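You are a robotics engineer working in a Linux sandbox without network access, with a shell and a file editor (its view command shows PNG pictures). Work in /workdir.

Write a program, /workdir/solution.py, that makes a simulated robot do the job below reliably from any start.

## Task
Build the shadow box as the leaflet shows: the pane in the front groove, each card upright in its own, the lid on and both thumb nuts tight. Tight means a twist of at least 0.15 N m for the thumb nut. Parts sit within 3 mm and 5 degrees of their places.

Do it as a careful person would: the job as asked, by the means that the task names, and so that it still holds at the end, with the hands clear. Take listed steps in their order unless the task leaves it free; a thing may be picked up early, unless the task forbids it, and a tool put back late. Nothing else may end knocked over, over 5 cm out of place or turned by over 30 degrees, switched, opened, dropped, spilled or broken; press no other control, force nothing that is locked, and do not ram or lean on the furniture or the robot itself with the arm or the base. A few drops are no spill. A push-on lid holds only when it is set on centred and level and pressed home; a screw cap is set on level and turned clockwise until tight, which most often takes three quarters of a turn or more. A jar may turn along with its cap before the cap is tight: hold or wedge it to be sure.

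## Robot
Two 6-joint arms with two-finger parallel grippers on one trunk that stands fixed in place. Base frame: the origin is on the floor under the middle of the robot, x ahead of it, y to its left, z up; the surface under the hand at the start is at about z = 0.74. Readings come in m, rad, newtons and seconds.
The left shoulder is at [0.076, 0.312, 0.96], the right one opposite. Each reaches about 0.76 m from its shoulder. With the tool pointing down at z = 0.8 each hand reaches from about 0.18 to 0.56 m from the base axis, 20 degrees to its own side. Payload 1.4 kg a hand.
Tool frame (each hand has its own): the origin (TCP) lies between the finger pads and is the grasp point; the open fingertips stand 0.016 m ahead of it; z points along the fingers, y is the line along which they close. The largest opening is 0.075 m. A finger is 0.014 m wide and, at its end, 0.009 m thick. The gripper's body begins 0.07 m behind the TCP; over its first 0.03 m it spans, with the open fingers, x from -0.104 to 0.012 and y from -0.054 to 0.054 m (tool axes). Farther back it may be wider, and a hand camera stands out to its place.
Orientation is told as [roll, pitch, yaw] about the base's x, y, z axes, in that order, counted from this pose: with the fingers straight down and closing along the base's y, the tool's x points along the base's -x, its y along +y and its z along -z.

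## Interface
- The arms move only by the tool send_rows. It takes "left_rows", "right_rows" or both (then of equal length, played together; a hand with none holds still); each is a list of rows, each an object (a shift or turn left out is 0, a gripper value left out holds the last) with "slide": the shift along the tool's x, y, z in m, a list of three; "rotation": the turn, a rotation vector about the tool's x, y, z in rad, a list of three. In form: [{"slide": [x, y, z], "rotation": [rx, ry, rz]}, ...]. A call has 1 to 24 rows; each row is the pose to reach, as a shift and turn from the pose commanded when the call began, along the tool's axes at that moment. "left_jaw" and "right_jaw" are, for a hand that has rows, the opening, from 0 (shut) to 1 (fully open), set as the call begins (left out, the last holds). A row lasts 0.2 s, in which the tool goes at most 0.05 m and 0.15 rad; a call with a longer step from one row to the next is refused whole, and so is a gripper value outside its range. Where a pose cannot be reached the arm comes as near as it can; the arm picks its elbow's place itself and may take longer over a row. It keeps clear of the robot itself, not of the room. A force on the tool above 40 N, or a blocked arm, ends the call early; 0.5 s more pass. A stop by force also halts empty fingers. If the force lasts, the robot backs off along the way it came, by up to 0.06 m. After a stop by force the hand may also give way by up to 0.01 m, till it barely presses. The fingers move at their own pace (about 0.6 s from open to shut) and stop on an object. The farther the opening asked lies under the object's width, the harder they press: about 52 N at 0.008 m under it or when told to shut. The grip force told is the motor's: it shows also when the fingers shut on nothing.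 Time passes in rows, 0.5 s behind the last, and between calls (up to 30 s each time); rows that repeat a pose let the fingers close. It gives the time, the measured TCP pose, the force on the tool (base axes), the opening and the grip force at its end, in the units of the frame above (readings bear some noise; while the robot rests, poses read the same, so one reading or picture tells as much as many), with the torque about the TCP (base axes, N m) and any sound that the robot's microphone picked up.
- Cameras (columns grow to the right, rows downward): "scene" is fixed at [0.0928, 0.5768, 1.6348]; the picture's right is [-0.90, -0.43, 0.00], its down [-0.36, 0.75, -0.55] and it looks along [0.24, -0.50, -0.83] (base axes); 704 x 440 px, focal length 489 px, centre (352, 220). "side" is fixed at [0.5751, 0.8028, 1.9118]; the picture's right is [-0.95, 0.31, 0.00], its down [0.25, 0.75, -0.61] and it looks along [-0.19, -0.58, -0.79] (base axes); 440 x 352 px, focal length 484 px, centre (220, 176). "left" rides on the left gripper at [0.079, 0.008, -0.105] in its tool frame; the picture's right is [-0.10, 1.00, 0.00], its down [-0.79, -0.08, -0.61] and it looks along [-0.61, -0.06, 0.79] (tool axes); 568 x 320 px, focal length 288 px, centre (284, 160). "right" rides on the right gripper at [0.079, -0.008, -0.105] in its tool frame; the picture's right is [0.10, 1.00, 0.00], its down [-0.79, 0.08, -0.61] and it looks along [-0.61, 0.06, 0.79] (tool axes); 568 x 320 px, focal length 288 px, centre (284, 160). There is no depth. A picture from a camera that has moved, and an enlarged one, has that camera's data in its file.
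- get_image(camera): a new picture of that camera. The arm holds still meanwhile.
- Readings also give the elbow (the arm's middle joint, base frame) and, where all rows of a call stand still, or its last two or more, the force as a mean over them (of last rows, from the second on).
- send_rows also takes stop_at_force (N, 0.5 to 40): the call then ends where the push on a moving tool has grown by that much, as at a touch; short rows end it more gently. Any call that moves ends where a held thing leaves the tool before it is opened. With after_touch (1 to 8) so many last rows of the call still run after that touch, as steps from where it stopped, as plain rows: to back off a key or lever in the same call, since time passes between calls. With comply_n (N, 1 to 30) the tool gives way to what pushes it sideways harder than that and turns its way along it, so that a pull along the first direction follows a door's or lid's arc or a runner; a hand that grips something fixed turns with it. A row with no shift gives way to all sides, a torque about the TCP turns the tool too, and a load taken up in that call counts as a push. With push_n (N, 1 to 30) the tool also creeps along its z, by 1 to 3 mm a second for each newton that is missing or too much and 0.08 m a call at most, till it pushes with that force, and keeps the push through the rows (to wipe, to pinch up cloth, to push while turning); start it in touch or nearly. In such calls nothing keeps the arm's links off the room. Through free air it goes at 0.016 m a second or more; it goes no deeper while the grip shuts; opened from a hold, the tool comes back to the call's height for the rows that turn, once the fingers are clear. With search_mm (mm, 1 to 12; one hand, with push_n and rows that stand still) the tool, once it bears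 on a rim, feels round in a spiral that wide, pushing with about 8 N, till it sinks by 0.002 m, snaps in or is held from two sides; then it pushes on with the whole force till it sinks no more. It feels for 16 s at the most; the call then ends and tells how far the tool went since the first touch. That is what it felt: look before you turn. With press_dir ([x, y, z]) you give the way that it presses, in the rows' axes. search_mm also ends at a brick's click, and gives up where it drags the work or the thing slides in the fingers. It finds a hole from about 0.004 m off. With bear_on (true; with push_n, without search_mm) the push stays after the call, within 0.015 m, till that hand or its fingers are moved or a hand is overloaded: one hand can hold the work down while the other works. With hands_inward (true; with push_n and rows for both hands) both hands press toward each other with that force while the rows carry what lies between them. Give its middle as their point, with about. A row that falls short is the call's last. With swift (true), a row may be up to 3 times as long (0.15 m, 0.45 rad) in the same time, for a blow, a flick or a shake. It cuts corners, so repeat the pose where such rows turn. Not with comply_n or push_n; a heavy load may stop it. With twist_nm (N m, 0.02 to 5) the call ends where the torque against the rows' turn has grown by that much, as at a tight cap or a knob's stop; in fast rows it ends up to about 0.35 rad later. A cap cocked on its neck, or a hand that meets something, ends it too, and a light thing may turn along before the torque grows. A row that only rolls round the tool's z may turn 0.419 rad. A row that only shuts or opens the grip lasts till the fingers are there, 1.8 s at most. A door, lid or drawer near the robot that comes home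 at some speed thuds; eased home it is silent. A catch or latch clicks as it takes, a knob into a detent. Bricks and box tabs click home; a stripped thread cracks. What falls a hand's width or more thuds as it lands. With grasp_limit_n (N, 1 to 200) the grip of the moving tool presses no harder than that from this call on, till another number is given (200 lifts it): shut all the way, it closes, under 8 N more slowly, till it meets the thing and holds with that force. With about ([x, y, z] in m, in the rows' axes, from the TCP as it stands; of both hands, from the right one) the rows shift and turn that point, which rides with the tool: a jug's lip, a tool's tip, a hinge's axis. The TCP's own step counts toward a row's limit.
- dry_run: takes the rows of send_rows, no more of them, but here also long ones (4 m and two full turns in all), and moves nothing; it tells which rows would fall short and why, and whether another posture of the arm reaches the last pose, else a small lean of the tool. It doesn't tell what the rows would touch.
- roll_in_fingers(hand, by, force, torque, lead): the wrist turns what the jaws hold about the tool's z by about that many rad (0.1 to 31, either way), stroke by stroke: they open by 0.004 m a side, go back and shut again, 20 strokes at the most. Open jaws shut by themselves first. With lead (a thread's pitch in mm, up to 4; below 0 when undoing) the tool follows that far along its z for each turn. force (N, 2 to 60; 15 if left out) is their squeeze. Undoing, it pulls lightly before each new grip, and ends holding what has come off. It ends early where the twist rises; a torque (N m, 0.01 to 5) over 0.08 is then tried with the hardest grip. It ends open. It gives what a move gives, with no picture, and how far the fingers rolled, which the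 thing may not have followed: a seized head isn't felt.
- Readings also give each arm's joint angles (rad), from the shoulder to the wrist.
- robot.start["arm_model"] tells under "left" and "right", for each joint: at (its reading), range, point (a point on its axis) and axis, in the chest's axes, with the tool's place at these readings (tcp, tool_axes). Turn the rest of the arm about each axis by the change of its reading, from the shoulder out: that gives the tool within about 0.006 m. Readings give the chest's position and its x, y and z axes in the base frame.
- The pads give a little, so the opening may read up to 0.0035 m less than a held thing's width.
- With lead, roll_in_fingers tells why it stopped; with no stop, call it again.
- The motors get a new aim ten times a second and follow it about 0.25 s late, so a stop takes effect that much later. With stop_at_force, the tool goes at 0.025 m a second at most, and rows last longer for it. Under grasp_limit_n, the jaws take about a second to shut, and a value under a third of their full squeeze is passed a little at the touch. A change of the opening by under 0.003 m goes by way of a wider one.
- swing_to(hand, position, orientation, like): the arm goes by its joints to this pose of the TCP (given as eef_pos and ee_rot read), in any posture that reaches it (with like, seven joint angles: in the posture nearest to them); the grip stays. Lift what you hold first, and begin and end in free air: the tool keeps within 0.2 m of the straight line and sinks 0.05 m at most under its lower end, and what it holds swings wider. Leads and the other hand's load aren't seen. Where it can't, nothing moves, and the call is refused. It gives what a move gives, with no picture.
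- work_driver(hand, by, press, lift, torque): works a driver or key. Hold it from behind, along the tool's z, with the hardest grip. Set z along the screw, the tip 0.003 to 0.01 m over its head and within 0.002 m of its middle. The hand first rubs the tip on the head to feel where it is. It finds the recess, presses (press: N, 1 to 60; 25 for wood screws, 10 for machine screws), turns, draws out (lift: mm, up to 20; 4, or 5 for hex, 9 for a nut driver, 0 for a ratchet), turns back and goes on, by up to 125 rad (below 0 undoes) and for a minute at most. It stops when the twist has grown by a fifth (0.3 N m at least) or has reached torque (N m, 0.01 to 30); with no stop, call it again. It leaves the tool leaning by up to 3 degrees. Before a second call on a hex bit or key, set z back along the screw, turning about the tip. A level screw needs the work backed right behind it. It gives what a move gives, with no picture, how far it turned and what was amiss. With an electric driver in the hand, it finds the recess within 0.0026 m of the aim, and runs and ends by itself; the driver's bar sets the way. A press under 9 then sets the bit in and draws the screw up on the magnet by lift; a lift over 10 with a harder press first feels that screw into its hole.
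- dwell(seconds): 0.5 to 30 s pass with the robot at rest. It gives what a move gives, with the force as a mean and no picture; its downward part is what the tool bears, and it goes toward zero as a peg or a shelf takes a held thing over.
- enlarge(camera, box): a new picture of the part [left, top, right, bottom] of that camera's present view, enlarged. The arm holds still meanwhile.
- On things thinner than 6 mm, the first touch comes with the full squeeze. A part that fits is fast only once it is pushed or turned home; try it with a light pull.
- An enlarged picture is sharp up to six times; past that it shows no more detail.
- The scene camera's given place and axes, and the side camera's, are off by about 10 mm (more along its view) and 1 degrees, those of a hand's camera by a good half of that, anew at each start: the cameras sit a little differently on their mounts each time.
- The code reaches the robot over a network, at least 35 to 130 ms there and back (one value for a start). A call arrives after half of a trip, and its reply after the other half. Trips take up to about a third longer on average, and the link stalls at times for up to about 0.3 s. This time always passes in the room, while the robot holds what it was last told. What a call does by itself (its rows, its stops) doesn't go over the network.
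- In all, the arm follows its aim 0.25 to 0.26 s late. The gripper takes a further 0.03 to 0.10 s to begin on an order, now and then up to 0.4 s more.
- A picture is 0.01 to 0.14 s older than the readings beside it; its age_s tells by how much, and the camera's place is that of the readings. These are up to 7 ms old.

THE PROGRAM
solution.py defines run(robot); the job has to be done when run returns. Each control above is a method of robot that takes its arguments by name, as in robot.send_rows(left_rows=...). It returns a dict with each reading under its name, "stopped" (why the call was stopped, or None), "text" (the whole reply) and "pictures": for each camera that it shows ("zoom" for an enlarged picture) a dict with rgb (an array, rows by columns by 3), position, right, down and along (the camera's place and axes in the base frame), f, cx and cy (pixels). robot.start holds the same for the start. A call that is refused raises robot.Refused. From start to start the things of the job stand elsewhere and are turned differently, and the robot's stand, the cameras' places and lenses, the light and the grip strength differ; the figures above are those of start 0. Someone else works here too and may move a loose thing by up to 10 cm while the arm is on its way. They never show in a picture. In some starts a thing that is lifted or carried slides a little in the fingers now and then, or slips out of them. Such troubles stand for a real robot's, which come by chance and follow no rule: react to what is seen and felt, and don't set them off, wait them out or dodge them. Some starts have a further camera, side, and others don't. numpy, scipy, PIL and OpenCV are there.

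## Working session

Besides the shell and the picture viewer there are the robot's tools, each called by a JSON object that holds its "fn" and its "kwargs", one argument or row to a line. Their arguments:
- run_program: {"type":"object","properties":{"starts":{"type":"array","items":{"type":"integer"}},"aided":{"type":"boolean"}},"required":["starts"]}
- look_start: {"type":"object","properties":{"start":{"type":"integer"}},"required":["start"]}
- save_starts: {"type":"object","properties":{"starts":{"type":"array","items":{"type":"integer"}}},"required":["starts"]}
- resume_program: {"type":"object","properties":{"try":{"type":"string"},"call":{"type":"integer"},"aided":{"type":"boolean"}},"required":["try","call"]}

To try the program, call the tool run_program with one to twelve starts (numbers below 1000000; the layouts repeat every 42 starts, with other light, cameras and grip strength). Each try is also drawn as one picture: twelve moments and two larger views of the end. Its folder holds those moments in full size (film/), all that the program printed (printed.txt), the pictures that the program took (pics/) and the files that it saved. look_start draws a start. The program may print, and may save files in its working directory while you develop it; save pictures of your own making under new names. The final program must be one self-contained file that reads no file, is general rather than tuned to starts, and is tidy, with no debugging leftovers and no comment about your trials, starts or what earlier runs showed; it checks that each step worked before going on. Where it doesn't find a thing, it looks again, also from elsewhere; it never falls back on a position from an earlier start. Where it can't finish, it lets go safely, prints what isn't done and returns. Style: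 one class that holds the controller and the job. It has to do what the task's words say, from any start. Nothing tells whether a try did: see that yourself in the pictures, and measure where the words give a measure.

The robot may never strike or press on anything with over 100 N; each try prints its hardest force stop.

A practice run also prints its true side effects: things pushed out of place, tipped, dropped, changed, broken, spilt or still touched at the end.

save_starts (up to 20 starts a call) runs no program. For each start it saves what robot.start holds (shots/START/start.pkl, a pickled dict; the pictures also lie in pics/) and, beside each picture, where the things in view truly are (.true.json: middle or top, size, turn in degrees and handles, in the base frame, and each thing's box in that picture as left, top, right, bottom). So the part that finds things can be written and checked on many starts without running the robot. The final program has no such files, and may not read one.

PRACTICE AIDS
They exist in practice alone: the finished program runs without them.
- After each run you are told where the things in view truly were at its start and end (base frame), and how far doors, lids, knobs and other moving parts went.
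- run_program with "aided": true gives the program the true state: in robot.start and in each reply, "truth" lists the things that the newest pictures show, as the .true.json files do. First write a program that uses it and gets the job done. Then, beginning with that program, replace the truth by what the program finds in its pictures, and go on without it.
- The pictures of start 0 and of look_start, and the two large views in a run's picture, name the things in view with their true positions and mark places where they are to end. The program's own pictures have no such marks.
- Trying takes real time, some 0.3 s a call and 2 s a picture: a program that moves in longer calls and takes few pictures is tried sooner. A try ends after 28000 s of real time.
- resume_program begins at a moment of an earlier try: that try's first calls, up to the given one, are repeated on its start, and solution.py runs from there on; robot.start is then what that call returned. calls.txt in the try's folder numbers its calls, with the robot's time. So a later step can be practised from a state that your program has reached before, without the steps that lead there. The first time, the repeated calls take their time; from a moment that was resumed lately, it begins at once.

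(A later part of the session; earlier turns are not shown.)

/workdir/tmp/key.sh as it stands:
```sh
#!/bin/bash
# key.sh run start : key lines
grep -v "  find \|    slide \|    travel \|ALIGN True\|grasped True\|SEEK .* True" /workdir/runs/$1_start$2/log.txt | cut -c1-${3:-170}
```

```bash
cd /workdir && cat src/j_job.py
```

```text
    # ------------------------------------------------------------ taking and placing

    def keep_out(self, hand, tools, opening):
        """Blocks round the arm at these tool poses."""
        arms = [part for joints in joints_for(hand, np.array(tools))[0] for part in arm_parts(hand, joints, opening)]
        return padded(blocks_of(arms))

    def make_way(self, hand, tools):
        """Takes the other arm aside if it is near where this one has to go."""
        other = OTHER[hand]
        if clearance(arm_balls(other, self.joints(other), WIDEST), self.keep_out(hand, tools, 0.04)) < 0.015:
            self.rest(other)

    def approach(self, hand, name, grip):
        tool = self.pose(name) @ grip
        self.make_way(hand, [tool, self.raised(hand, tool, 0.13)])
        self.travel(hand, self.raised(hand, tool, 0.055), KINDS[name].opening)

    def grasp(self, hand, name, grip):
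        """Looks at the thing from just above it, and grips it. False if the hand does not hold it then."""
        kind, stand, expected = KINDS[name], self.things[name].on or name, self.pose(name)
        self.approach(hand, name, grip)
        if not self.locate(stand, [self.look(hand)]):
            self.hunt(stand)
            if close(expected, self.pose(name)):
                self.approach(hand, name, grip)
        if not close(expected, self.pose(name)):
            return False
        goal = self.pose(name) @ grip
        self.settle(hand, shift(z=0.024) @ goal, 4 * MM)
        if self.slide(hand, goal, stop_at_force=12) and self.settle(hand, goal, 2 * MM):
            self.set_jaws(hand, 0)
            if kind.widths[0] < self.opening(hand) < kind.widths[1]:
                off = step_between(self.tool(hand), goal) * [1, 0, 1, 0, 1, 0]
                self.put(name, self.tool(hand) @ step_pose(off) @ inverse(grip), hand)
                self.taken_at[hand] = self.tool(hand)
                return True
            self.set_jaws(hand, kind.opening)
        self.rise(hand, 0.055)
        return False

    def release(self, hand, name, pose, on=None):
        """Lets go of the thing, which then lies at this pose, and lifts the hand off."""
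        self.put(name, pose, on)
        self.set_jaws(hand, 16 * MM if name in SHEETS else KINDS[name].opening)
        self.rise(hand, 0.06)

    def shove(self, name, plan):
        """Slides the box or a holder over the table to where the plan wants it."""
        hand, grip, target = plan
        self.make_way(hand, [target @ grip])
        if not self.grasp(hand, name, grip):
            return
        lift = shift(z=12 * MM * (name == 'box'))
        self.slide(hand, lift @ self.tool(hand), 0.006)
        self.slide(hand, lift @ target @ grip, 0.008)
        self.settle(hand, lift @ target @ grip, 3 * MM)
        self.slide(hand, inverse(lift) @ self.tool(hand), 0.006)
        self.release(hand, name, level(self.pose(name)))
        if not self.locate(name, [self.look(hand)]):
            self.hunt(name)

    def arrange(self):
        """Brings the far sheets and the box within easy reach."""
        for _ in range(4):
            plans = 0
            for name in (*HOLDERS, 'box'):
                plan = self.plan_box() if name == 'box' else self.plan_holder(name)
                if plan:
                    self.shove(name, plan)
                    plans += 1
            if not plans:
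                return

    def best_seat(self, hand, name, seats):
        """The one of the seats that the hand reaches best, as it holds the thing."""
        grip = inverse(self.things[name].offset)
        rooms = [self.reach(hand, self.pose('box') @ seats @ move @ grip)[1] for move in KINDS[name].moves]
        return seats[np.min(rooms, axis=0).argmax()]

    def watch(self, hand, name, seat, anew=False):
        """Sends the other hand to where its camera shows the box and the thing (anew: not where it is)."""
        other, tool = OTHER[hand], self.tool(hand)
        marks = apply(self.pose(name), spread_out(self.things[name].shape.points, 16))
        target = (apply(self.pose('box'), [0, 0, 0.06]) + marks.mean(0)) / 2
        lowest = self.over(name, seat, 0) if self.family(hand) else tool
        options = self.viewpoints(other, target, self.keep_out(hand, [lowest], 0.04), 0.025)
        eyes = (options.tools @ self.mount[other])[:, None, None, :3, 3]
        lines = marks[:, None] + (eyes - marks[:, None]) * np.linspace(0.03, 0.7, 20)[:, None]
        seen = (clearance(np.concatenate([lines, 0 * lines[..., :1]], -1), blocks_of(self.arm(hand))) > 0).mean(1)
        face_on = np.minimum(abs(options.sight @ tool[:3, 1]), 0.6)
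        way = np.linalg.norm((options.joints - self.joints(other)) * JOINT_LEVERS, axis=1)
        best = np.argmax(seen + face_on - 2 * abs(options.distance - 0.33) - 0.3 * way - anew * (way < 0.1))
        self.travel(other, options.tools[best], WIDEST)
        self.play(other, [self.aim[other]])

    def observe(self, hand, name):
        """Measures the box for this hand. Gives both hands' views, set to agree on it; None if it is not seen."""
        far, near = self.look(OTHER[hand], self.corners('box', name)), self.look(hand)
        far.box = self.refind('box', [far])
        if not trusted(far.box):
            return None
        near.box = self.find('box', [near], [far.box.pose], BETWEEN_HANDS)
        if not trusted(near.box):
            near.box = fit([], [], far.box.pose, BETWEEN_HANDS)
        far.pose, far.box.pose = near.box.pose @ inverse(far.box.pose) @ far.pose, near.box.pose
        self.put('box', near.box.pose)
        return far, near

    def gauge(self, hand, views):
        """The tool pose that the held thing seems to have in the views, however it has slid in the fingers."""
        held = self.find(hand, views, [self.tool(hand)], IN_FINGERS)
        if held.share < 0.4:
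            x, z, angle = grid((-0.018, -0.006, 0.006, 0.018), (-0.005, 0.005, 0.015), np.arange(-24, 25, 8) * DEG).T
            held = best_of([held, self.find(hand, views, self.tool(hand) @ shift(x, 0, z) @ turn(y=angle), IN_FINGERS, 6)])
        return held

    def align(self, hand, name):
        """Measures the box, and how the hand holds the thing. False if either is not seen."""
        views = self.observe(hand, name)
        held = views and self.gauge(hand, views)
        if not held or not trusted(held):
            return False
        far, near = views
        box, tool = reconcile((near.box, fit([near], self.parts(hand), held.pose, IN_FINGERS, (3, 2))),
                              (far.box, fit([far], self.parts(hand), held.pose, ANY_WAY, (4, 3, 2))))
        self.put('box', box)
        self.put(name, tool @ self.things[name].offset, hand)
        return True

    def misfit(self, name, seat):
        """How far the thing's lower corners are off its seat: sideways at most, and above it at least and at most."""
        shape = self.things[name].shape
        corners = grid(*zip(shape.low[:2], shape.high[:2]), (0,)) * (name not in NUTS)
        off = apply(inverse(self.pose('box') @ seat) @ self.pose(name), corners) - corners
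        return SimpleNamespace(aside=np.hypot(off[:, 0], off[:, 1]).max(), low=off[:, 2].min(), high=off[:, 2].max())

    def inspect(self, hand, name, seat, heights):
        """Measures how a thing that was let go sits in the box, given the heights (mm) at which it may be."""
        views = self.observe(hand, name)
        if views:
            fits = [self.find(name, views, [self.pose('box') @ seat @ shift(z=height * MM)], ON_SEAT) for height in heights]
            found = max(fits, key=lambda one: one.share + 0.06 * (one is fits[0]))
            if trusted(found):
                self.put(name, found.pose, 'box')
                return self.misfit(name, seat)
        return None

    def seated(self, hand, name, seat, heights):
        """Whether the thing is seen to sit on its seat; the other hand looks from elsewhere before it says no."""
        for anew in (False, True):
            if anew:
                self.watch(hand, name, seat, anew)
            off = self.inspect(hand, name, seat, heights)
            self.put(name, self.pose('box') @ seat, 'box')
            if off and off.aside < 3 * MM and off.high < 2.5 * MM:
                return True
        return False

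    def over(self, name, seat, height):
        """The tool pose that holds the thing so many mm above its seat."""
        return self.pose('box') @ seat @ shift(z=height * MM) @ inverse(self.things[name].offset)

    def fetch(self, name):
        """Picks the thing up. Gives the hand and the seats that are open to it."""
        failures = []
        for _ in range(6):
            self.arrange()
            hand, grip, seats = self.choose(name, failures)
            if self.grasp(hand, name, grip):
                self.rise(hand, 0.13)
                return hand, seats
            failures.append((hand, grip))
        raise Stuck(f'the {name} could not be picked up')

    def centre(self, hand, name, seat, height, leeway):
        """Brings the held thing to that height (mm) straight above its seat. False if that cannot be seen to be so."""
        for attempt in range(7):
            box = self.pose('box')
            if not self.align(hand, name) or not close(box, self.pose('box')):
                return False
            off = self.misfit(name, seat)
            if off.aside < (leeway + 0.15 * attempt) * MM and off.high < (height + 4) * MM:
                return True
            self.slide(hand, self.over(name, seat, height), 0.006, stop_at_force=12)
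            self.settle(hand, self.over(name, seat, height), MM)
        return False

    def lower(self, hand, name, seat, height):
        return self.slide(hand, self.over(name, seat, height), 0.005, stop_at_force=12)

    def set_down(self, name, lowering):
        """Fetches the thing and tries to lower it into place, backing off and looking anew after each miss."""
        hand, seats = self.fetch(name)
        clear = KINDS[name].moves[-1][2, 3]
        for attempt in range(6):
            seat = self.best_seat(hand, name, seats)
            hover = self.raised(hand, self.over(name, seat, clear / MM), 0.012)
            self.make_way(hand, [hover])
            self.travel(hand, hover, step=0.025)
            self.watch(hand, name, seat, attempt % 2 == 1)
            if lowering(hand, name, seat):
                return hand, seat
            self.rise(hand, max(clear - self.misfit(name, seat).low, 0.005), step=0.008)
            if not self.locate('box', [self.look(OTHER[hand])]):
                self.hunt('box')
        raise Stuck(f'the {name} does not go into its place')

    # ------------------------------------------------------------ the steps of the leaflet

    def lower_sheet(self, hand, name, seat):
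        if not self.centre(hand, name, seat, 105, 2.0):
            return False
        for height in (88, 55):
            if not (self.lower(hand, name, seat, height) and self.align(hand, name)):
                return False
            off = self.misfit(name, seat)
            if off.aside > 4.5 * MM or off.low > (height + 8) * MM:
                return False
        return self.lower(hand, name, seat, SHEET_DROP)

    def insert(self, name):
        """Slides a sheet down its groove; if it is not seen to be home then, presses it till it is felt to be."""
        def tips_above(tool):
            return apply(inverse(self.pose(name)) @ tool, FINGERS[1].solids[0])[:, 2].min() - SHEET_HIGH * MM

        hand, seat = self.set_down(name, self.lower_sheet)
        grip = inverse(self.things[name].offset)
        self.release(hand, name, self.pose('box') @ seat, 'box')
        if self.seated(hand, name, seat, (0, 6, 12, 18)):
            return
        for _ in range(2):
            tool = self.pose(name) @ grip
            self.set_jaws(hand, 0)
            self.slide(hand, shift(z=-tips_above(tool) - 3 * MM) @ tool, 0.005, stop_at_force=10)
            height = tips_above(self.tool(hand))
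            self.release(hand, name, self.pose(name), 'box')
            if height < 2.5 * MM:
                return
        raise Stuck(f'the {name} does not sit in its groove')

    def lower_lid(self, hand, name, seat):
        if not self.centre(hand, name, seat, 21, 1.2):
            return False
        self.lower(hand, name, seat, 0)
        held = self.gauge(hand, [self.look(hand)])
        if trusted(held):
            self.put(name, held.pose @ self.things[name].offset, hand)
        return trusted(held) and self.misfit(name, seat).high < 7 * MM

    def put_lid_on(self, name):
        hand, seat = self.set_down(name, self.lower_lid)
        self.lower(hand, name, seat, -1)
        self.release(hand, name, self.pose('box') @ seat, 'box')
        if not self.seated(hand, name, seat, (0, 6)):
            raise Stuck('the lid does not lie on the box')

    def lower_nut(self, hand, name, seat):
        """Sets the nut on the stud, feeling for its tip if need be."""
        if not self.centre(hand, name, seat, 13, 1.2):
            return False
        self.lower(hand, name, seat, THREAD_START - 3)
        for feel in (False, True):
            if feel:
                down = -self.tool(hand)[2, :3]
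                self.play(hand, [self.aim[hand]] * 6, push_n=8, search_mm=4, press_dir=down.tolist())
            if not self.align(hand, name):
                return False
            off = self.misfit(name, seat)
            if off.aside < 2 * MM and off.low < (THREAD_START + 1.5) * MM:
                return True
        return False

    def stroke_range(self, hand, seat):
        """The angles about the stud, from the seat's, between which the hand can turn the nut clockwise."""
        angles = np.arange(-60, 61) * 0.05
        joints, room = self.reach(hand, self.round_stud(seat, angles))
        free = self.space(hand, NUT_JAWS, self.family('box'))(joints)
        blocked = np.flatnonzero((room < min(0.1, room[60])) | (free < min(0.02, free[60])))
        low, high = blocked[blocked < 60].max(initial=0) + 1, blocked[blocked > 60].min(initial=120) - 1
        middle = np.clip(60, min(low + 25, (low + high) // 2), max(high - 25, (low + high) // 2))
        return angles[min(high, middle + 25)], angles[max(low, middle - 25)]

    def round_stud(self, seat, angles):
        return self.pose('box') @ seat @ turn(z=angles) @ shift(z=6.5 * MM + FINGERTIP) @ DOWN

    def angle_on(self, hand, seat):
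        return yaw_of(inverse(self.pose('box') @ seat) @ self.tool(hand) @ DOWN)

    def roll(self, hand, seat, end, **options):
        """Turns the hand about the stud to that angle. Gives the angle turned, and whether it was stopped."""
        start = self.angle_on(hand, seat)
        path = joints_for(hand, self.round_stud(seat, np.linspace(start, end, 60)))[0]
        stopped = not self.play(hand, self.paced(hand, path, 0.025), **options)
        return start - self.angle_on(hand, seat), stopped

    def regrip(self, hand, name, seat, angle):
        """Lets go of the nut on its stud, turns the hand back to that angle and grips the nut again."""
        self.set_jaws(hand, NUT_JAWS)
        self.roll(hand, seat, angle)
        self.locate('box', [self.look(hand)])
        self.settle(hand, self.round_stud(seat, angle), 2 * MM)
        self.set_jaws(hand, 0)
        if not KINDS[name].widths[0] < self.opening(hand) < KINDS[name].widths[1]:
            raise Stuck(f'the {name} is not on its stud')

    def tighten(self, hand, seat, start):
        """Turns the gripped nut slowly, bearing down so that the box stays put. True if the twist is reached."""
        path = joints_for(hand, self.round_stud(seat, start - np.r_[np.zeros(6), np.arange(1, 19) * 0.03]))[0]
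        self.play(hand, path - path[0] + self.aim[hand], push_n=15, twist_nm=0.42)
        return 'torque' in (self.now['stopped'] or '')

    def screw_on(self, name):
        """Sets a nut on its stud and turns it down stroke by stroke till it is tight."""
        hand, seat = self.set_down(name, self.lower_nut)
        self.rest(OTHER[hand])
        seat = seat @ turn(z=self.angle_on(hand, seat))
        stud = self.pose('box') @ seat
        self.slide(hand, stud @ turn(z=-0.6) @ inverse(stud) @ self.tool(hand))
        start, end = self.stroke_range(hand, seat)
        total, stopped = 0.6, False
        while total < 9 * 2 * np.pi:
            height = max(THREAD_START * MM - total / (2 * np.pi) * PITCH, 0)
            self.put(name, self.pose('box') @ seat @ shift(z=height), 'box')
            self.regrip(hand, name, seat, start)
            if stopped and self.tighten(hand, seat, start):
                break
            turned, stopped = self.roll(hand, seat, end, twist_nm=0.2)
            total += max(turned, 0.5)
        else:
            raise Stuck(f'the {name} does not get tight')
        self.release(hand, name, self.pose('box') @ seat, 'box')
        self.watch(hand, name, seat)
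        if not self.seated(hand, name, seat, (0, 5)):
            raise Stuck(f'the {name} is stuck above the lid')

    def put_back(self):
        """Sets down what the hands hold where it was taken from."""
        for hand in SIDE:
            if self.family(hand):
                name, place = self.family(hand)[0], self.taken_at[hand]
                self.rise(hand, 0.1)
                self.travel(hand, self.raised(hand, place, 0.04))
                self.slide(hand, place, 0.005, stop_at_force=8)
                self.release(hand, name, self.pose(name))

    def build(self):
        try:
            self.survey()
            for name in STEPS[len(self.done):]:
                (self.insert if name in SHEETS else self.screw_on if name in NUTS else self.put_lid_on)(name)
                self.done.append(name)
        except (Stuck, self.robot.Refused) as trouble:
            print(f'Stopped: {trouble}. Not done: {", ".join(STEPS[len(self.done):])}.')
            self.put_back()
        for hand in SIDE:
            self.rest(hand)
```

```bash
cd /workdir && cat tmp/debug.py tmp/off.py tmp/j1.py tmp/ed.py
```

```text
# ================= development harness =================
import pickle, time, traceback, os
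np.set_printoptions(precision=4, suppress=True, linewidth=170)
TRUE = {'box': 'box frame', 'pane': 'front pane', 'lid': 'frame lid', 'leaflet': 'shadow box leaflet', 'holder': 'card holder', 'nut': 'thumb nut'}
def fmt(a, k=1, d=1): return '[' + ' '.join(f'{x * k:.{d}f}' for x in np.ravel(a)) + ']'
def fstep(a, b):
    s = step_between(a, b); return fmt(s[:3], 1e3) + fmt(s[3:], 1 / DEG)
class Tap:
    def __init__(s, robot):
        s.r, s.start, s.Refused, s.n, s.truth, s.t, s.calls = robot, robot.start, robot.Refused, 0, [], 0, []
    def __getattr__(s, name):
        def call(**kw):
            r = getattr(s.r, name)(**kw); s.n += 1; s.t = r.get('t', s.t)
            if r.get('pictures'): s.truth = r.get('truth', [])
            s.calls.append((s.n, name, {k: (len(v) if k.endswith('rows') else v) for k, v in kw.items()}, {k: v for k, v in r.items() if k != 'pictures'}))
            if r.get('stopped') or name not in ('send_rows', 'get_image', 'enlarge') or any(w in r['text'] for w in ('out of reach', 'sound', 'heard')) or 'search_mm' in kw:
                log('  !', name, '|', ' '.join(l for l in r['text'].split('\n') if not l.startswith(('left_', 'right_', 't:', 'chest', 'truth')) and 'joints allow' not in l)[:330])
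            return r
        return call
LOG = []
def log(*a):
    LOG.append(f'{TAP.n:3d} {TAP.t:5.0f}s ' + ' '.join(str(x) for x in a))
class Debug(ShadowBoxBuilder):
    shots = 0
    def true_of(self, name):
        key = TRUE.get(name.split()[-1], name + ' card'); shape = self.things[name].shape
        mid = apply(self.pose(name), (shape.low + shape.high) / 2)
        c = [t for t in TAP.truth if t['name'] == key]
        if not c: return ''
        t = min(c, key=lambda t: np.linalg.norm(mid - t['centre']))
        return f"err {fmt(mid - t['centre'] + ([0, 0, .0095] if name == 'box' else np.zeros(3)), 1e3)} {wrap(yaw_of(self.pose(name)) / DEG - t['yaw'], 180):.1f} tilt {t.get('tilt')}"
    def look(self, hand, around=None):
        v = super().look(hand, around); v.n = TAP.n
        return v
    def find(self, name, views, guesses, *a, **kw):
        t = time.process_time(); f = super().find(name, views, guesses, *a, **kw)
        if len(views) <= 2 and not self.unseen[2:3] or len(views) > 2:
            log('  find', name, [v.n for v in views] if len(views) < 4 else len(views), f'share {f.share:.2f} n {f.count:.0f}', fstep(self.pose(name), f.pose) if name in self.things or name in SIDE else '', f'{time.process_time() - t:.1f}s')
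            parts = kw.get('parts') or self.parts(name)
            for v in views if len(views) <= 2 else (): self.draw(v, [(s, f.pose @ o) for s, o in parts], name)
        return f
    def draw(self, v, items, tag):
        im = cv2.resize(np.clip(v.image, 0, 255).astype(np.uint8)[:, :, ::-1], None, fx=1.5, fy=1.5, interpolation=cv2.INTER_CUBIC)
        for shape, pose in items:
            e = visible_edges(v, shape, pose, v.blockers + items, False, 900)
            for p, o in zip(e.pixels, e.border): cv2.circle(im, tuple(int(round(x * 16)) for x in ((p + .5) * 1.5 - .5)), 12, (0, 255, 0) if o else (255, 0, 255), -1, cv2.LINE_AA, 4)
        cv2.imwrite(f'f{v.n:03d}_{tag.replace(" ", "")}.jpg', im)
    def calibrate_joints(self, views, radius):
        r = super().calibrate_joints(views, radius); log('cal', len(r), 'of', len(views), *[fmt(self.offsets[h], 1 / DEG) for h in SIDE]); return r
    def slide(self, hand, goal, *a, **kw):
        t0 = self.tool(hand); r = super().slide(hand, goal, *a, **kw)
        if VERBOSE: log('    slide', hand[0], fmt(goal[:3, 3] - t0[:3, 3], 1e3), 'left', fstep(self.tool(hand), goal), 'F', fmt(self.now[hand + '_ft_force']), f'w {self.opening(hand) * 1e3:.1f}')
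        return r
    def travel(self, hand, goal, *a, **kw):
        r = super().travel(hand, goal, *a, **kw)
        if len(self.unseen) < 3: log('    travel', hand[0], fmt(goal[:3, 3], 1, 3), 'left', fmt(goal[:3, 3] - self.tool(hand)[:3, 3], 1e3), f'room {self.reach(hand, goal)[1]:.2f} free {self.space(hand)(self.joints(hand)) * 1e3:.0f} w {self.opening(hand) * 1e3:.1f}')
        return r
    def grasp(self, hand, name, grip):
        log('GRASP', name, hand, fmt(grip[:3, 3], 1e3, 0), f'tilt {np.degrees(np.arcsin(grip[2, 0])):.0f}'); r = super().grasp(hand, name, grip); log('  grasped', r, f'w {self.opening(hand) * 1e3:.1f}'); return r
    def shove(self, name, plan):
        log('SHOVE', name, fstep(level(self.pose(name)), plan[2])); super().shove(name, plan); log('  shoved, off', fstep(plan[2], self.pose(name)), self.true_of(name))
    def align(self, hand, name):
        r = super().align(hand, name); k = KINDS[name]
        seat = min(k.seats, key=lambda s: sum(gap(self.pose('box') @ s, self.pose(name)) * np.array([1, .05])))
        tb = [t for t in TAP.truth if t['name'] == 'box frame']; tn = [t for t in TAP.truth if t['name'] == TRUE.get(name.split()[-1], name + ' card')]; tr = ''
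        if tb and tn:
            tn = min(tn, key=lambda t: np.linalg.norm(t['centre'] - self.pose(name)[:3, 3])); B = standing(*tb[0]['centre'][:2], tb[0]['yaw'] * DEG) @ seat
            sh = self.things[name].shape; mid = (sh.low + sh.high) / 2
            tr = 'mid believed ' + fmt(apply(inverse(self.pose('box') @ seat) @ self.pose(name), mid) - mid, 1e3) + ' true ' + fmt(apply(inverse(B), tn['centre']) - mid, 1e3) + f" tilt {tn['tilt']}"
        log('  ALIGN', r, fstep(self.pose('box') @ seat, self.pose(name)), tr); return r
    def inspect(self, hand, name, seat, heights):
        r = super().inspect(hand, name, seat, heights); log('  INSPECT', name, r and fmt([r.aside, r.low, r.high], 1e3), self.truth_in_box(name, seat)); return r
    def truth_in_box(self, name, seat):
        tb = [t for t in TAP.truth if t['name'] == 'box frame']; tn = [t for t in TAP.truth if t['name'] == TRUE.get(name.split()[-1], name + ' card')]
        if not (tb and tn): return ''
        tn = min(tn, key=lambda t: np.linalg.norm(t['centre'] - self.pose(name)[:3, 3])); B = standing(*tb[0]['centre'][:2], tb[0]['yaw'] * DEG) @ seat
        sh = self.things[name].shape; mid = (sh.low + sh.high) / 2
        return 'true ' + fmt(apply(inverse(B), tn['centre']) - mid, 1e3) + f" yaw {tn['yaw']} tilt {tn['tilt']} box {tb[0]['centre'][:2]} {tb[0]['yaw']}"
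    def roll(self, hand, seat, end, *a, **kw):
        r = super().roll(hand, seat, end, *a, **kw)
        if kw: log(f'  roll {r[0]:.2f} {r[1]} w {self.opening(hand) * 1e3:.1f} F', fmt(self.now[hand + '_ft_force']), 'T', fmt(self.now[hand + '_wrist_torque'], 1, 2))
        return r
    def tighten(self, hand, seat, start):
        name = STEPS[len(self.done)]; t = self.truth_in_box(name, seat); t0 = self.tool(hand); r = super().tighten(hand, seat, start); log('  TIGHTEN', r, fstep(t0, self.tool(hand)), t); return r
    def regrip(self, hand, name, seat, angle):
        super().regrip(hand, name, seat, angle); log('  regrip', fstep(self.round_stud(seat, angle), self.tool(hand)), f'w {self.opening(hand) * 1e3:.1f}', self.truth_in_box(name, seat)); self.save('g'); LOG.pop()
    def stroke_range(self, hand, seat):
        r = super().stroke_range(hand, seat); log('  RANGE', hand, fmt(r, 1, 2)); return r
    def hunt(self, name): log('HUNT', name); super().hunt(name)
    def seek(self, name, views):
        r = super().seek(name, views); log('  SEEK', name, r); return r
    def fetch(self, name): self.save('before ' + name); return super().fetch(name)
    def play(self, hand, *a, **kw):
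        held = self.family(hand)
        try: return super().play(hand, *a, **kw)
        except Slipped:
            log('SLIPPED', held); self.save('slipped'); TAP.get_image(camera='scene'); log([t for t in TAP.truth if held[0].split()[-1] in t['name']]); raise
    def save(self, tag):
        d = {k: v for k, v in vars(self).items() if k not in ('robot', 'things', 'now', 'replay', 'room')}
        d['things'] = {n: ([k for k, s in SHAPES.items() if s is t.shape][0], t.on, t.offset) for n, t in self.things.items()}
        STATES[TAP.n] = pickle.loads(pickle.dumps(d)); log('== ', tag, f'real {time.time() - T0:.0f}s cpu {time.process_time():.0f}s')
    def restore(self, d):
        d = dict(d); d.pop('room', None); self.things = {n: SimpleNamespace(shape=SHAPES[k], on=on, offset=o) for n, (k, on, o) in d.pop('things').items()}; vars(self).update(d)
    def survey(self):
        if self.things: return
        super().survey(); TAP.get_image(camera='scene')
        for n in self.things:
            if self.things[n].on is None: log(n, fmt(self.pose(n)[:3, 3], 1, 3), f'{yaw_of(self.pose(n)) / DEG:.0f}', self.true_of(n), self.family(n)[1:])
        log('wall', self.unseen[0][2][1]); self.save('survey')
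STATES = {}; VERBOSE = True; RESUME = None
def run(robot):
    global TAP, T0
    TAP = Tap(robot); T0 = time.time()
    if RESUME:
        folder, call = RESUME; TAP.start = pickle.load(open(f'/workdir/runs/{folder}/start.pkl', 'rb'))
        states, calls = pickle.load(open(f'/workdir/runs/{folder}/dump.pkl', 'rb'))[:2]
        TAP.calls = [c for c in calls if c[0] <= call]; TAP.n = call; STATES.update({k: v for k, v in states.items() if k <= call})
    pickle.dump(dict(TAP.start), open('start.pkl', 'wb'))
    try:
        b = Debug(TAP)
        if RESUME: b.restore(states[max(k for k in states if k <= call)]); b.now = [c[3] for c in TAP.calls if 'left_joint angles' in c[3]][-1]
        main(b)
    except Exception:
        log(traceback.format_exc()); print(traceback.format_exc()[-600:])
    log(f'end real {time.time() - T0:.0f}s cpu {time.process_time():.0f}s')
    open('log.txt', 'w').write('\n'.join(LOG) + '\n'); pickle.dump((STATES, TAP.calls), open('dump.pkl', 'wb'))
"""offline: rebuild builder + views from a run folder"""
import sys, glob, json, pickle, os, time
import numpy as np, cv2
from PIL import Image
src = ''.join(open(f).read() for f in sorted(glob.glob('/workdir/src/*.py'))) + open('/workdir/tmp/debug.py').read()
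open('/workdir/tmp/_built.py', 'w').write(src)
exec(compile(src, '/workdir/tmp/_built.py', 'exec'))
def loadpic(path):
    d = json.load(open(path[:-4] + '.json')); d['rgb'] = np.array(Image.open(path).convert('RGB')); return d
class Replay:
    Refused = Exception
    def __init__(s, run):
        s.run = run
        s.states, s.calls = pickle.load(open(run + '/dump.pkl', 'rb'))[:2]
        n = int(run.split('start')[-1])
        pics = sorted(glob.glob(run + '/pics/*.png'))
        s.pics = [p for p in pics if not os.path.basename(p).startswith('000_')]
        if os.path.exists(run + '/start.pkl'): s.start = pickle.load(open(run + '/start.pkl', 'rb'))
        else: s.start = pickle.load(open(f'/workdir/shots/{n}/start.pkl', 'rb'))
        s.shots = [c for c in s.calls if c[1] in ('get_image', 'enlarge')]
        s.pic_of = {c[0]: p for c, p in zip(s.shots[::-1], s.pics[::-1])}
        s.at = None
    def get_image(s, **kw):
        c = s.at; return {**c[3], 'pictures': {'x': loadpic(s.pic_of[c[0]])}}
    enlarge = get_image
def builder(run):
    global TAP, T0
    r = Replay(run); TAP = Tap(r); T0 = time.time(); b = Debug(TAP); b.replay = r
    return b
def view_at(b, n):
    r = b.replay; c = [c for c in r.shots if c[0] == n][0]; r.at = c; b.now = ([r.start] + [x[3] for x in r.calls if x[0] < n and 'left_joint angles' in x[3]])[-1]; TAP.n = n - 1
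    return b.look(c[2]['camera'])
def all_views(b, upto=10 ** 9):
    return [view_at(b, c[0]) for c in b.replay.shots if c[2]['camera'] in SIDE and c[0] <= upto]
def overlay(v, items, k=1.5):
    im = cv2.resize(np.clip(v.image, 0, 255).astype(np.uint8)[:, :, ::-1], None, fx=k, fy=k, interpolation=cv2.INTER_CUBIC)
    for shape, pose in items:
        e = visible_edges(v, shape, pose, v.arms + items, False, 900)
        for p, o in zip(e.pixels, e.border): cv2.circle(im, tuple(int(round(x * 16)) for x in ((p + .5) * k - .5)), 12, (0, 255, 0) if o else (255, 0, 255), -1, cv2.LINE_AA, 4)
    return im
def sheet(ims, cols, path='/workdir/tmp/a.png'):
    h, w = ims[0].shape[:2]; ims = [cv2.resize(i, (w, h)) for i in ims]
    ims = ims + [np.zeros_like(ims[0])] * (-len(ims) % cols)
    cv2.imwrite(path, np.vstack([np.hstack(ims[i:i + cols]) for i in range(0, len(ims), cols)]))
def flush():
    print('\n'.join(LOG)); LOG.clear()
def calibrated(s, run=None):
    b = builder(run or f'/workdir/runs/009_start{s}'); views = all_views(b)[:12]
    b.restore(pickle.load(open(f'/workdir/tmp/cal{s}.pkl', 'rb'))); b.aim_views(views)
    TAP.truth = [t for c in b.replay.shots for t in c[3].get('truth', [])]
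    return b, views
exec(open('/workdir/tmp/off.py').read())
class Seq(Replay):
    def go(s, n): s.k = [i for i, c in enumerate(s.calls) if c[0] == n][0] + 1
    def nxt(s, name):
        c = s.calls[s.k]; s.k += 1; assert (c[1] == 'send_rows') == (name == 'send_rows'), (c[:2], name); return c
    def send_rows(s, **kw): return s.nxt('send_rows')[3]
    def get_image(s, **kw):
        c = s.nxt('get_image'); return {**c[3], 'pictures': {'x': loadpic(s.pic_of[c[0]])}}
    enlarge = get_image
CASES = []
class J(Debug):
    def draw(self, *a): pass
    def observe(self, hand, name):
        far, near = self.look(OTHER[hand], self.corners('box', name)), self.look(hand)
        self.case = dict(n=TAP.n, hand=hand, name=name, truth=TAP.truth, now=self.now)
        self.save('x'); self.case['state'] = STATES[TAP.n]
        if not self.locate('box', [far]): return None
        seen = self.pose('box')
        found = self.find('box', [near], [seen], BETWEEN_HANDS)
        if trusted(found):
            self.put('box', found.pose); far.pose = found.pose @ inverse(seen) @ far.pose
        return [far, near]
    def align(self, hand, name):
        r = super().align(hand, name); CASES.append({**self.case, 'kind': 'align'}); return r
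    def inspect(self, hand, name, seat, heights):
        r = super().inspect(hand, name, seat, heights); CASES.append({**self.case, 'kind': 'inspect', 'seat': seat, 'heights': heights}); return r
    def save(self, tag):
        c = vars(self).pop('case', None); super().save(tag); self.case = c
if __name__ == '__main__' and sys.argv[0].endswith('j1.py'):
  for run in sys.argv[1:]:
    r = Seq('/workdir/runs/' + run); TAP = Tap(r); T0 = time.time(); b = J(TAP); CASES.clear()
    for n in sorted(r.states):
        st = r.states[n]
        if n == sorted(r.states)[0] and len(r.states) > 1 and sorted(r.states)[1] == n: continue
        b.restore(pickle.loads(pickle.dumps(st))); b.now = [c[3] for c in r.calls if c[0] <= n and 'left_joint angles' in c[3]][-1]; r.go(n); TAP.n = n
        name = STEPS[len(b.done)]
        if name in NUTS: continue
        try: (b.insert if name in SHEETS else b.put_lid_on)(name)
        except Exception as e: print(run, n, name, repr(e)[:100])
    pickle.dump(CASES, open(f'/workdir/tmp/cases_{run}.pkl', 'wb')); print(run, len(CASES), flush=True)
def sub(p, a, b):
    p = '/workdir/' + p; s = open(p).read(); assert s.count(a) == 1, (p, a, s.count(a)); open(p, 'w').write(s.replace(a, b))
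def between(p, a, b, new):
    p = '/workdir/' + p; s = open(p).read(); i = s.index(a); j = s.index(b, i); open(p, 'w').write(s[:i] + new + s[j:])
```

```bash
cd /workdir && for s in 44 56 46 52; do echo "=========== $s"; cat runs/023_start$s/printed.txt; grep -n "would meet" runs/023_start$s/log.txt | head -3 | cut -c1-200; n=$(grep -n "would meet" runs/023_start$s/log.txt | head -1 | cut -d: -f1); sed -n "$((n-12)),$((n+6))p" runs/023_start$s/log.txt | cut -c1-230; done
```

```text
=========== 44
Stopped: the right arm is blocked on its way. Not done: snow, pane, lid, first nut, second nut.
355:286   501s   ! send_rows | right hand out of reach, approached as far as the arm can: row 11 (row 11: the arm would meet the other arm; short by 0.013 m and 0.122 rad)
356:287   502s   ! send_rows | right hand out of reach, approached as far as the arm can: row 1 (row 1: the arm would meet the other arm; short by 0.009 m and 0.0 rad)
358:288   504s   ! send_rows | right hand out of reach, approached as far as the arm can: row 1 (row 1: the arm would meet the other arm; short by 0.013 m and 0.122 rad)
279   482s   find left [278, 279] share 0.45 n 274 [-0.2 -0.2 0.9][-0.1 -0.2 0.1] 0.3s
279   482s   ALIGN True [0.1 0.5 103.7][0.3 -0.2 -0.4] mid believed [-0.0 0.2 103.7] true [0.7 0.2 103.0] tilt 1
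280   486s     slide l [0.0 -0.2 -15.7] left [5.4 -0.5 3.4][0.2 1.0 0.1] F [-2.5 4.8 0.2] w 1.5
282   486s   find box [281] share 0.48 n 725 [-2.0 0.0 -3.1][0.4 0.1 0.0] 0.9s
282   486s   find box [282] share 0.40 n 261 [0.2 1.1 -0.1][-0.1 0.1 0.5] 0.6s
282   486s   find left [281, 282] share 0.45 n 269 [0.9 0.0 -1.2][-0.0 -0.1 -0.1] 0.3s
282   486s   ALIGN True [1.5 -0.8 94.9][0.2 -1.4 -0.3] mid believed [0.3 -0.9 94.9] true [1.0 -0.8 95.0] tilt 2
283   491s   ! send_rows | stopped in row 4 (left hand): the force on the tool changed by as much as was asked; the commanded pose now lies on the row's line, as far along as the tool got
283   491s     slide l [0.7 0.5 -39.5] left [23.8 -0.3 28.1][-0.0 1.2 -0.1] F [-0.4 3.9 -1.7] w 1.5
284   492s     slide l [0.0 0.0 31.3] left [0.2 0.5 -0.8][-0.3 0.1 -0.1] F [-1.0 3.7 -1.3] w 1.5
285   492s   find box [285] share 0.45 n 650 [-2.0 -0.5 -2.3][0.9 -0.1 -0.4] 1.2s
285   492s   find box [285] share 0.45 n 650 [-2.0 -0.5 -2.3][0.9 -0.1 -0.4] 2.8s
286   501s   ! send_rows | right hand out of reach, approached as far as the arm can: row 11 (row 11: the arm would meet the other arm; short by 0.013 m and 0.122 rad)
287   502s   ! send_rows | right hand out of reach, approached as far as the arm can: row 1 (row 1: the arm would meet the other arm; short by 0.009 m and 0.0 rad)
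287   502s     slide r [0.0 0.0 30.0] left [-10.2 -0.8 -26.6][-0.0 0.2 -0.0] F [-0.9 -0.2 -1.3] w 75.0
288   504s   ! send_rows | right hand out of reach, approached as far as the arm can: row 1 (row 1: the arm would meet the other arm; short by 0.013 m and 0.122 rad)
289   505s   ! send_rows | right hand out of reach, approached as far as the arm can: row 1 (row 1: the arm would meet the other arm; short by 0.01 m and 0.0 rad)
289   505s     slide r [0.0 0.0 30.0] left [-11.8 -0.9 -27.6][0.0 0.0 0.0] F [-0.5 -1.1 -2.4] w 75.0
290   506s   ! send_rows | right hand out of reach, approached as far as the arm can: row 1 (row 1: the arm would meet the other arm; short by 0.012 m and 0.122 rad)
=========== 56
Stopped: the right arm is blocked on its way. Not done: backing, sky, mountain, hill, village, fir, snow, pane, lid, first nut, second nut.
49: 69   164s   ! send_rows | right hand out of reach, approached as far as the arm can: row 3 (row 3: the arm would meet the other arm; short by 0.021 m and 0.122 rad)
50: 70   165s   ! send_rows | right hand out of reach, approached as far as the arm can: row 1 (row 1: the arm would meet the other arm; short by 0.009 m and 0.017 rad)
52: 71   168s   ! send_rows | right hand out of reach, approached as far as the arm can: row 2 (row 2: the arm would meet the other arm; short by 0.022 m and 0.122 rad)
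 59   136s     slide r [0.0 0.0 60.0] left [3.4 0.0 -6.8][-0.2 0.8 -2.2] F [0.8 0.4 -1.5] w 50.2
 60   136s   find box [60] share 0.83 n 566 [0.8 -6.0 2.5][-0.2 -0.4 0.8] 0.4s
 60   136s   shoved, off [3.2 0.5 2.5][-0.2 -0.4 0.8] err [7.3 3.8 4.5] 0.8 tilt 0
 60   136s GRASP backing left [-8 0 100] tilt -30
 61   141s     travel l [0.486 0.201 0.900] left [1.9 -1.7 -1.6] room 0.73 free 41 w 34.5
 62   141s   find village holder [62] share 0.74 n 722 [3.3 -0.5 0.1][-0.2 -0.0 -0.5] 0.8s
 63   143s     slide l [3.6 -5.2 -32.8] left [0.7 -0.3 1.2][0.1 -0.2 0.2] F [-1.4 1.2 1.1] w 34.5
 64   145s     slide l [-0.3 -0.1 -25.4] left [-0.4 0.2 0.9][-0.1 0.2 0.1] F [0.5 -0.2 1.4] w 34.5
 65   146s   grasped True w 1.8
 66   149s     slide l [0.0 0.0 130.0] left [-0.6 -0.5 -2.7][-0.2 -0.1 -0.1] F [0.6 -0.1 -1.5] w 1.8
 67   152s     travel r [0.250 -0.290 1.000] left [-3.9 -1.2 1.9] room 0.08 free 100 w 75.1
 68   162s     travel l [0.291 -0.153 0.994] left [2.3 -0.0 1.3] room 0.21 free -7 w 1.8
 69   164s   ! send_rows | right hand out of reach, approached as far as the arm can: row 3 (row 3: the arm would meet the other arm; short by 0.021 m and 0.122 rad)
 70   165s   ! send_rows | right hand out of reach, approached as far as the arm can: row 1 (row 1: the arm would meet the other arm; short by 0.009 m and 0.017 rad)
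 70   165s     slide r [0.0 0.0 12.5] left [-2.7 -0.1 -9.4][0.0 0.1 -0.2] F [0.5 -0.8 -2.0] w 75.1
 71   168s   ! send_rows | right hand out of reach, approached as far as the arm can: row 2 (row 2: the arm would meet the other arm; short by 0.022 m and 0.122 rad)
 72   168s   ! send_rows | right hand out of reach, approached as far as the arm can: row 1 (row 1: the arm would meet the other arm; short by 0.009 m and 0.017 rad)
 72   168s     slide r [0.0 0.0 8.8] left [-3.1 0.5 -8.2][0.0 0.0 0.0] F [0.7 -2.2 -3.0] w 75.0
 73   171s   ! send_rows | right hand out of reach, approached as far as the arm can: row 1 (row 1: the arm would meet the other arm; short by 0.023 m and 0.122 rad)
=========== 46
Stopped: the left arm is blocked on its way. Not done: second nut.
577:497   889s   ! send_rows | left hand out of reach, approached as far as the arm can: row 18 (row 18: the arm would meet the other arm; short by 0.018 m and 0.122 rad)
578:498   890s   ! send_rows | left hand out of reach, approached as far as the arm can: row 1 (row 1: the arm would meet the other arm; short by 0.012 m and 0.0 rad)
580:499   892s   ! send_rows | left hand out of reach, approached as far as the arm can: row 1 (row 1: the arm would meet the other arm; short by 0.014 m and 0.105 rad)
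489   870s   ! send_rows | stopped in row 9 (right hand): the torque grew by the amount asked; the commanded pose is now the measured one
489   870s   TIGHTEN True [1.0 -1.1 1.1][0.3 -0.4 -0.6] true [-0.3 -0.3 0.0] yaw -99.0 tilt 0 box [0.441, -0.027] 91.0
491   873s     slide r [0.0 0.0 42.5] left [1.1 0.3 -0.1][-0.1 0.3 -0.2] F [0.5 0.1 -0.2] w 50.7
492   876s     travel l [0.380 0.071 0.947] left [2.2 0.5 2.0] room 0.95 free 41 w 74.8
495   876s   find box [494] share 0.65 n 439 [-2.1 -1.4 -2.7][-0.2 1.3 -0.7] 1.1s
495   876s   find box [495] share 0.62 n 303 [-1.6 -0.3 -0.7][0.0 0.1 -0.5] 1.0s
495   876s   find first nut [494, 495] share 0.68 n 131 [0.5 0.2 0.2][-0.0 -0.2 0.0] 0.2s
495   876s   find first nut [494, 495] share 0.68 n 130 [0.5 0.2 0.2][-0.0 -0.2 0.0] 0.2s
495   876s   INSPECT first nut [0.6 0.2 0.2] true [-0.3 -0.3 0.0] yaw -100.0 tilt 0 box [0.441, -0.027] 91.0
495   876s ==  before second nut real 2243s cpu 290s
495   876s GRASP second nut left [0 -0 20] tilt -0
496   882s     travel r [0.250 -0.290 1.000] left [0.7 -1.7 5.1] room 0.13 free 99 w 75.1
497   889s   ! send_rows | left hand out of reach, approached as far as the arm can: row 18 (row 18: the arm would meet the other arm; short by 0.018 m and 0.122 rad)
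498   890s   ! send_rows | left hand out of reach, approached as far as the arm can: row 1 (row 1: the arm would meet the other arm; short by 0.012 m and 0.0 rad)
498   890s     slide l [0.0 0.0 30.0] left [-3.5 1.7 -28.1][0.0 0.0 0.0] F [-2.1 3.8 0.1] w 50.2
499   892s   ! send_rows | left hand out of reach, approached as far as the arm can: row 1 (row 1: the arm would meet the other arm; short by 0.014 m and 0.105 rad)
500   893s   ! send_rows | left hand out of reach, approached as far as the arm can: row 1 (row 1: the arm would meet the other arm; short by 0.014 m and 0.0 rad)
500   893s     slide l [0.0 0.0 30.0] left [-3.7 3.4 -29.2][-0.2 -0.0 0.0] F [-2.3 3.1 -0.1] w 50.2
501   895s   ! send_rows | left hand out of reach, approached as far as the arm can: row 1 (row 1: the arm would meet the other arm; short by 0.016 m and 0.105 rad)
=========== 52
Stopped: the right arm is blocked on its way. Not done: lid, first nut, second nut.
386:296   513s   ! send_rows | right hand out of reach, approached as far as the arm can: row 8 (row 8: the arm would meet the other arm; short by 0.03 m and 0.052 rad)
387:297   514s   ! send_rows | right hand out of reach, approached as far as the arm can: row 1 (row 1: the arm would meet the other arm; short by 0.014 m and 0.0 rad)
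389:298   516s   ! send_rows | right hand out of reach, approached as far as the arm can: row 1 (row 1: the arm would meet the other arm; short by 0.031 m and 0.052 rad)
290   498s     slide r [-0.3 0.1 -40.8] left [0.3 -0.2 2.3][0.6 0.2 -0.3] F [1.5 1.7 -0.2] w 1.7
292   501s     slide r [0.0 0.0 60.0] left [-0.9 -1.5 -1.9][-0.1 -0.1 0.1] F [-0.7 -0.2 -0.7] w 15.5
294   501s   find box [293] share 0.50 n 892 [0.2 1.6 0.6][0.7 -0.2 0.0] 1.1s
294   501s   find box [294] share 0.50 n 676 [-0.2 -0.9 0.2][-0.1 0.1 0.2] 0.9s
294   501s   find pane [293, 294] share 0.68 n 133 [-0.5 0.1 -1.3][-0.6 0.2 -0.3] 0.1s
294   501s   find pane [293, 294] share 0.62 n 162 [0.3 -0.0 7.9][-0.5 0.3 -0.2] 0.2s
294   501s   find pane [293, 294] share 0.67 n 179 [0.5 -0.1 11.0][-0.5 0.3 -0.1] 0.2s
294   501s   find pane [293, 294] share 0.58 n 161 [-0.2 0.8 16.9][0.2 0.8 -0.4] 0.2s
294   501s   INSPECT pane [0.6 -1.6 -1.0] true [1.2 0.5 0.0] yaw -28.0 tilt 0 box [0.402, -0.105] 152.0
294   501s ==  before lid real 1572s cpu 236s
294   501s GRASP lid right [0 5 25] tilt -20
295   507s     travel l [0.250 0.290 1.000] left [-2.7 0.6 1.1] room 0.11 free 100 w 74.9
296   513s   ! send_rows | right hand out of reach, approached as far as the arm can: row 8 (row 8: the arm would meet the other arm; short by 0.03 m and 0.052 rad)
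297   514s   ! send_rows | right hand out of reach, approached as far as the arm can: row 1 (row 1: the arm would meet the other arm; short by 0.014 m and 0.0 rad)
297   514s     slide r [0.0 0.0 30.0] left [-9.2 0.6 -28.3][-0.1 -0.0 -0.1] F [0.5 3.0 -0.8] w 43.7
298   516s   ! send_rows | right hand out of reach, approached as far as the arm can: row 1 (row 1: the arm would meet the other arm; short by 0.031 m and 0.052 rad)
299   517s   ! send_rows | right hand out of reach, approached as far as the arm can: row 1 (row 1: the arm would meet the other arm; short by 0.014 m and 0.0 rad)
299   517s     slide r [0.0 0.0 30.0] left [-10.1 0.4 -27.8][-0.1 -0.1 0.0] F [-1.8 -2.1 -0.3] w 43.7
300   519s   ! send_rows | right hand out of reach, approached as far as the arm can: row 1 (row 1: the arm would meet the other arm; short by 0.031 m and 0.052 rad)
```

```bash
cd /workdir && for s in 57 54; do echo "=========== $s"; cat runs/023_start$s/printed.txt; tmp/key.sh 023 $s 200 | grep -v "INSPECT\|== \|roll \|regrip" | head -40; done
```

```text
=========== 57
Stopped: the sky or its place is out of reach. Not done: sky, mountain, hill, village, fir, snow, pane, lid, first nut, second nut.
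 44    60s cal 13 of 14 [-2.0 -0.1 0.5 -0.2 -1.9 -1.2] [0.2 -0.5 0.4 -2.8 -1.0 1.6]
 44    60s cal 13 of 14 [-2.0 0.0 0.5 -0.3 -1.9 -1.2] [0.2 -0.4 0.5 -2.8 -1.0 1.4]
 45    60s box [0.448 -0.031 0.740] -4 err [7.4 6.2 2.0] 1.1 tilt 0 ['studs']
 45    60s village holder [0.517 0.189 0.737] -81 err [3.2 8.8 -2.5] 1.8 tilt 0 ['village', 'snow', 'mountain', 'backing']
 45    60s pane holder [0.561 -0.251 0.738] -117 err [46.7 -431.0 -2.0] -34.2 tilt 0 ['pane', 'fir', 'hill', 'sky']
 45    60s lid [0.335 0.208 0.741] 90 err [-2.7 3.6 0.9] 2.6 tilt 0 []
 45    60s first nut [0.302 -0.167 0.742] 0 err [10.1 3.3 1.9] -73.9 tilt 0 []
 45    60s second nut [0.383 -0.311 0.742] 0 err [12.9 3.3 1.6] 38.3 tilt 0 []
 45    60s leaflet [0.604 -0.155 0.740] -99  []
 45    60s wall -0.5000000000000001
 45    60s SHOVE box [-148.8 0.7 0.0][0.0 0.0 93.9]
 46   104s GRASP box left [-77 3 110] tilt -10
 62   130s   shoved, off [-11.1 -0.9 3.3][0.2 0.6 -0.1] err [8.1 1.5 5.3] 0.9 tilt 0
 62   130s GRASP backing left [-11 0 98] tilt -42
 86   168s   ! send_rows | stopped in row 8 (left hand): the force on the tool changed by as much as was asked; the commanded pose now lies on the row's line, as far along as the tool got
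113   204s DONE ['backing']
113   204s end real 874s cpu 120s
=========== 54
Stopped: the second nut or its place is out of reach. Not done: second nut.
 44    62s cal 12 of 14 [-2.0 0.4 0.5 2.3 -0.3 1.7] [0.9 -0.4 0.2 -0.9 0.4 -0.9]
 44    62s cal 12 of 14 [-1.8 0.4 0.4 2.3 -0.3 1.8] [0.7 -0.4 0.4 -1.1 0.3 -1.2]
 45    62s box [0.317 -0.061 0.740] -7 err [-0.9 3.0 2.0] 1.1 tilt 0 ['studs']
 45    62s village holder [0.423 0.114 0.735] -114 err [-5.1 6.4 -5.2] 1.3 tilt 0 ['village', 'snow', 'mountain', 'backing']
 45    62s pane holder [0.392 -0.261 0.739] -91 err [2.8 2.0 -1.1] 1.2 tilt 0 ['pane', 'fir', 'hill', 'sky']
 45    62s lid [0.226 0.222 0.743] 91 err [-13.3 1.7 2.8] 2.0 tilt 0 []
 45    62s first nut [0.257 -0.250 0.740] -2 err [1.9 1.6 0.0] 59.3 tilt 0 []
 45    62s second nut [0.184 -0.185 0.742] 2 err [-71.5 66.8 1.8] 63.5 tilt 0 []
 45    62s leaflet [0.596 -0.155 0.740] -93  []
 45    62s wall -0.45000000000000007
 45    62s SHOVE box [2.7 1.3 0.0][0.0 0.0 -23.1]
 45    62s GRASP box right [-77 0 110] tilt -0
 60   128s   shoved, off [-8.7 2.4 2.7][0.4 0.7 -0.4] err [-1.0 3.7 4.7] 1.6 tilt 0
 60   128s GRASP backing left [-5 0 101] tilt -20
 90   172s GRASP sky right [17 0 100] tilt -30
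118   216s GRASP mountain left [-28 0 102] tilt -10
144   256s GRASP hill right [17 0 100] tilt -30
174   309s GRASP village left [-5 0 101] tilt -20
204   357s GRASP fir right [22 0 102] tilt 12
232   407s GRASP snow left [-5 0 101] tilt -20
261   468s GRASP pane right [20 0 101] tilt -20
288   524s GRASP lid left [-0 -3 26] tilt 12
314   567s GRASP first nut right [0 0 19] tilt -0
315   579s   ! send_rows | the right forearm leant on something, up to 34 N hardest press of base, trunk or arm so far: 33 N stops so far: 1 stopped in row 7 (right hand): the arm was blocked; the com
340   621s   RANGE right [1.65 -0.85]
428   843s   ! send_rows | hardest press of base, trunk or arm so far: 33 N stops so far: 1 stopped in row 14 (right hand): the torque grew by the amount asked; the commanded pose is now the measured 
433   857s   ! send_rows | hardest press of base, trunk or arm so far: 33 N stops so far: 1 stopped in row 16 (right hand): the torque grew by the amount asked; the commanded pose is now the measured 
433   857s   TIGHTEN True [1.2 -1.2 0.6][0.2 -0.4 12.7] true [-0.7 -0.1 0.0] yaw -166.0 tilt 0 box [0.313, -0.055] -30.0
439   864s GRASP second nut right [3 -3 19] tilt 16
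440   872s   ! send_rows | right hand out of reach, approached as far as the arm can: row 16 (row 16: the arm would meet the robot's body; short by 0.008 m and 0.052 rad) hardest press of base, trunk 
441   872s   SEEK second nut False
441   872s HUNT second nut
448   885s   ! send_rows | right hand out of reach, approached as far as the arm can: row 8 (row 8: the arm would meet the robot's body; short by 0.022 m and 0.052 rad) hardest press of base, trunk or
450   888s   ! send_rows | right hand out of reach, approached as far as the arm can: row 2 (row 2: the arm would meet the robot's body; short by 0.021 m and 0.035 rad) hardest press of base, trunk or
452   893s   ! send_rows | right hand out of reach, approached as far as the arm can: row 5 (row 5: the arm would meet the robot's body; short by 0.012 m and 0.052 rad) hardest press of base, trunk or
453   894s   ! send_rows | right hand out of reach, approached as far as the arm can: row 1 (row 1: the arm would meet the robot's body; short by 0.012 m and 0.017 rad) hardest press of base, trunk or
454   894s   ! send_rows | right hand out of reach, approached as far as the arm can: row 1 (row 1: the arm would meet the robot's body; short by 0.012 m and 0.017 rad) hardest press of base, trunk or
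455   896s   grasped False w 49.9
457   900s DONE ['backing', 'sky', 'mountain', 'hill', 'village', 'fir', 'snow', 'pane', 'lid', 'first nut']
457   900s end real 2260s cpu 312s
```

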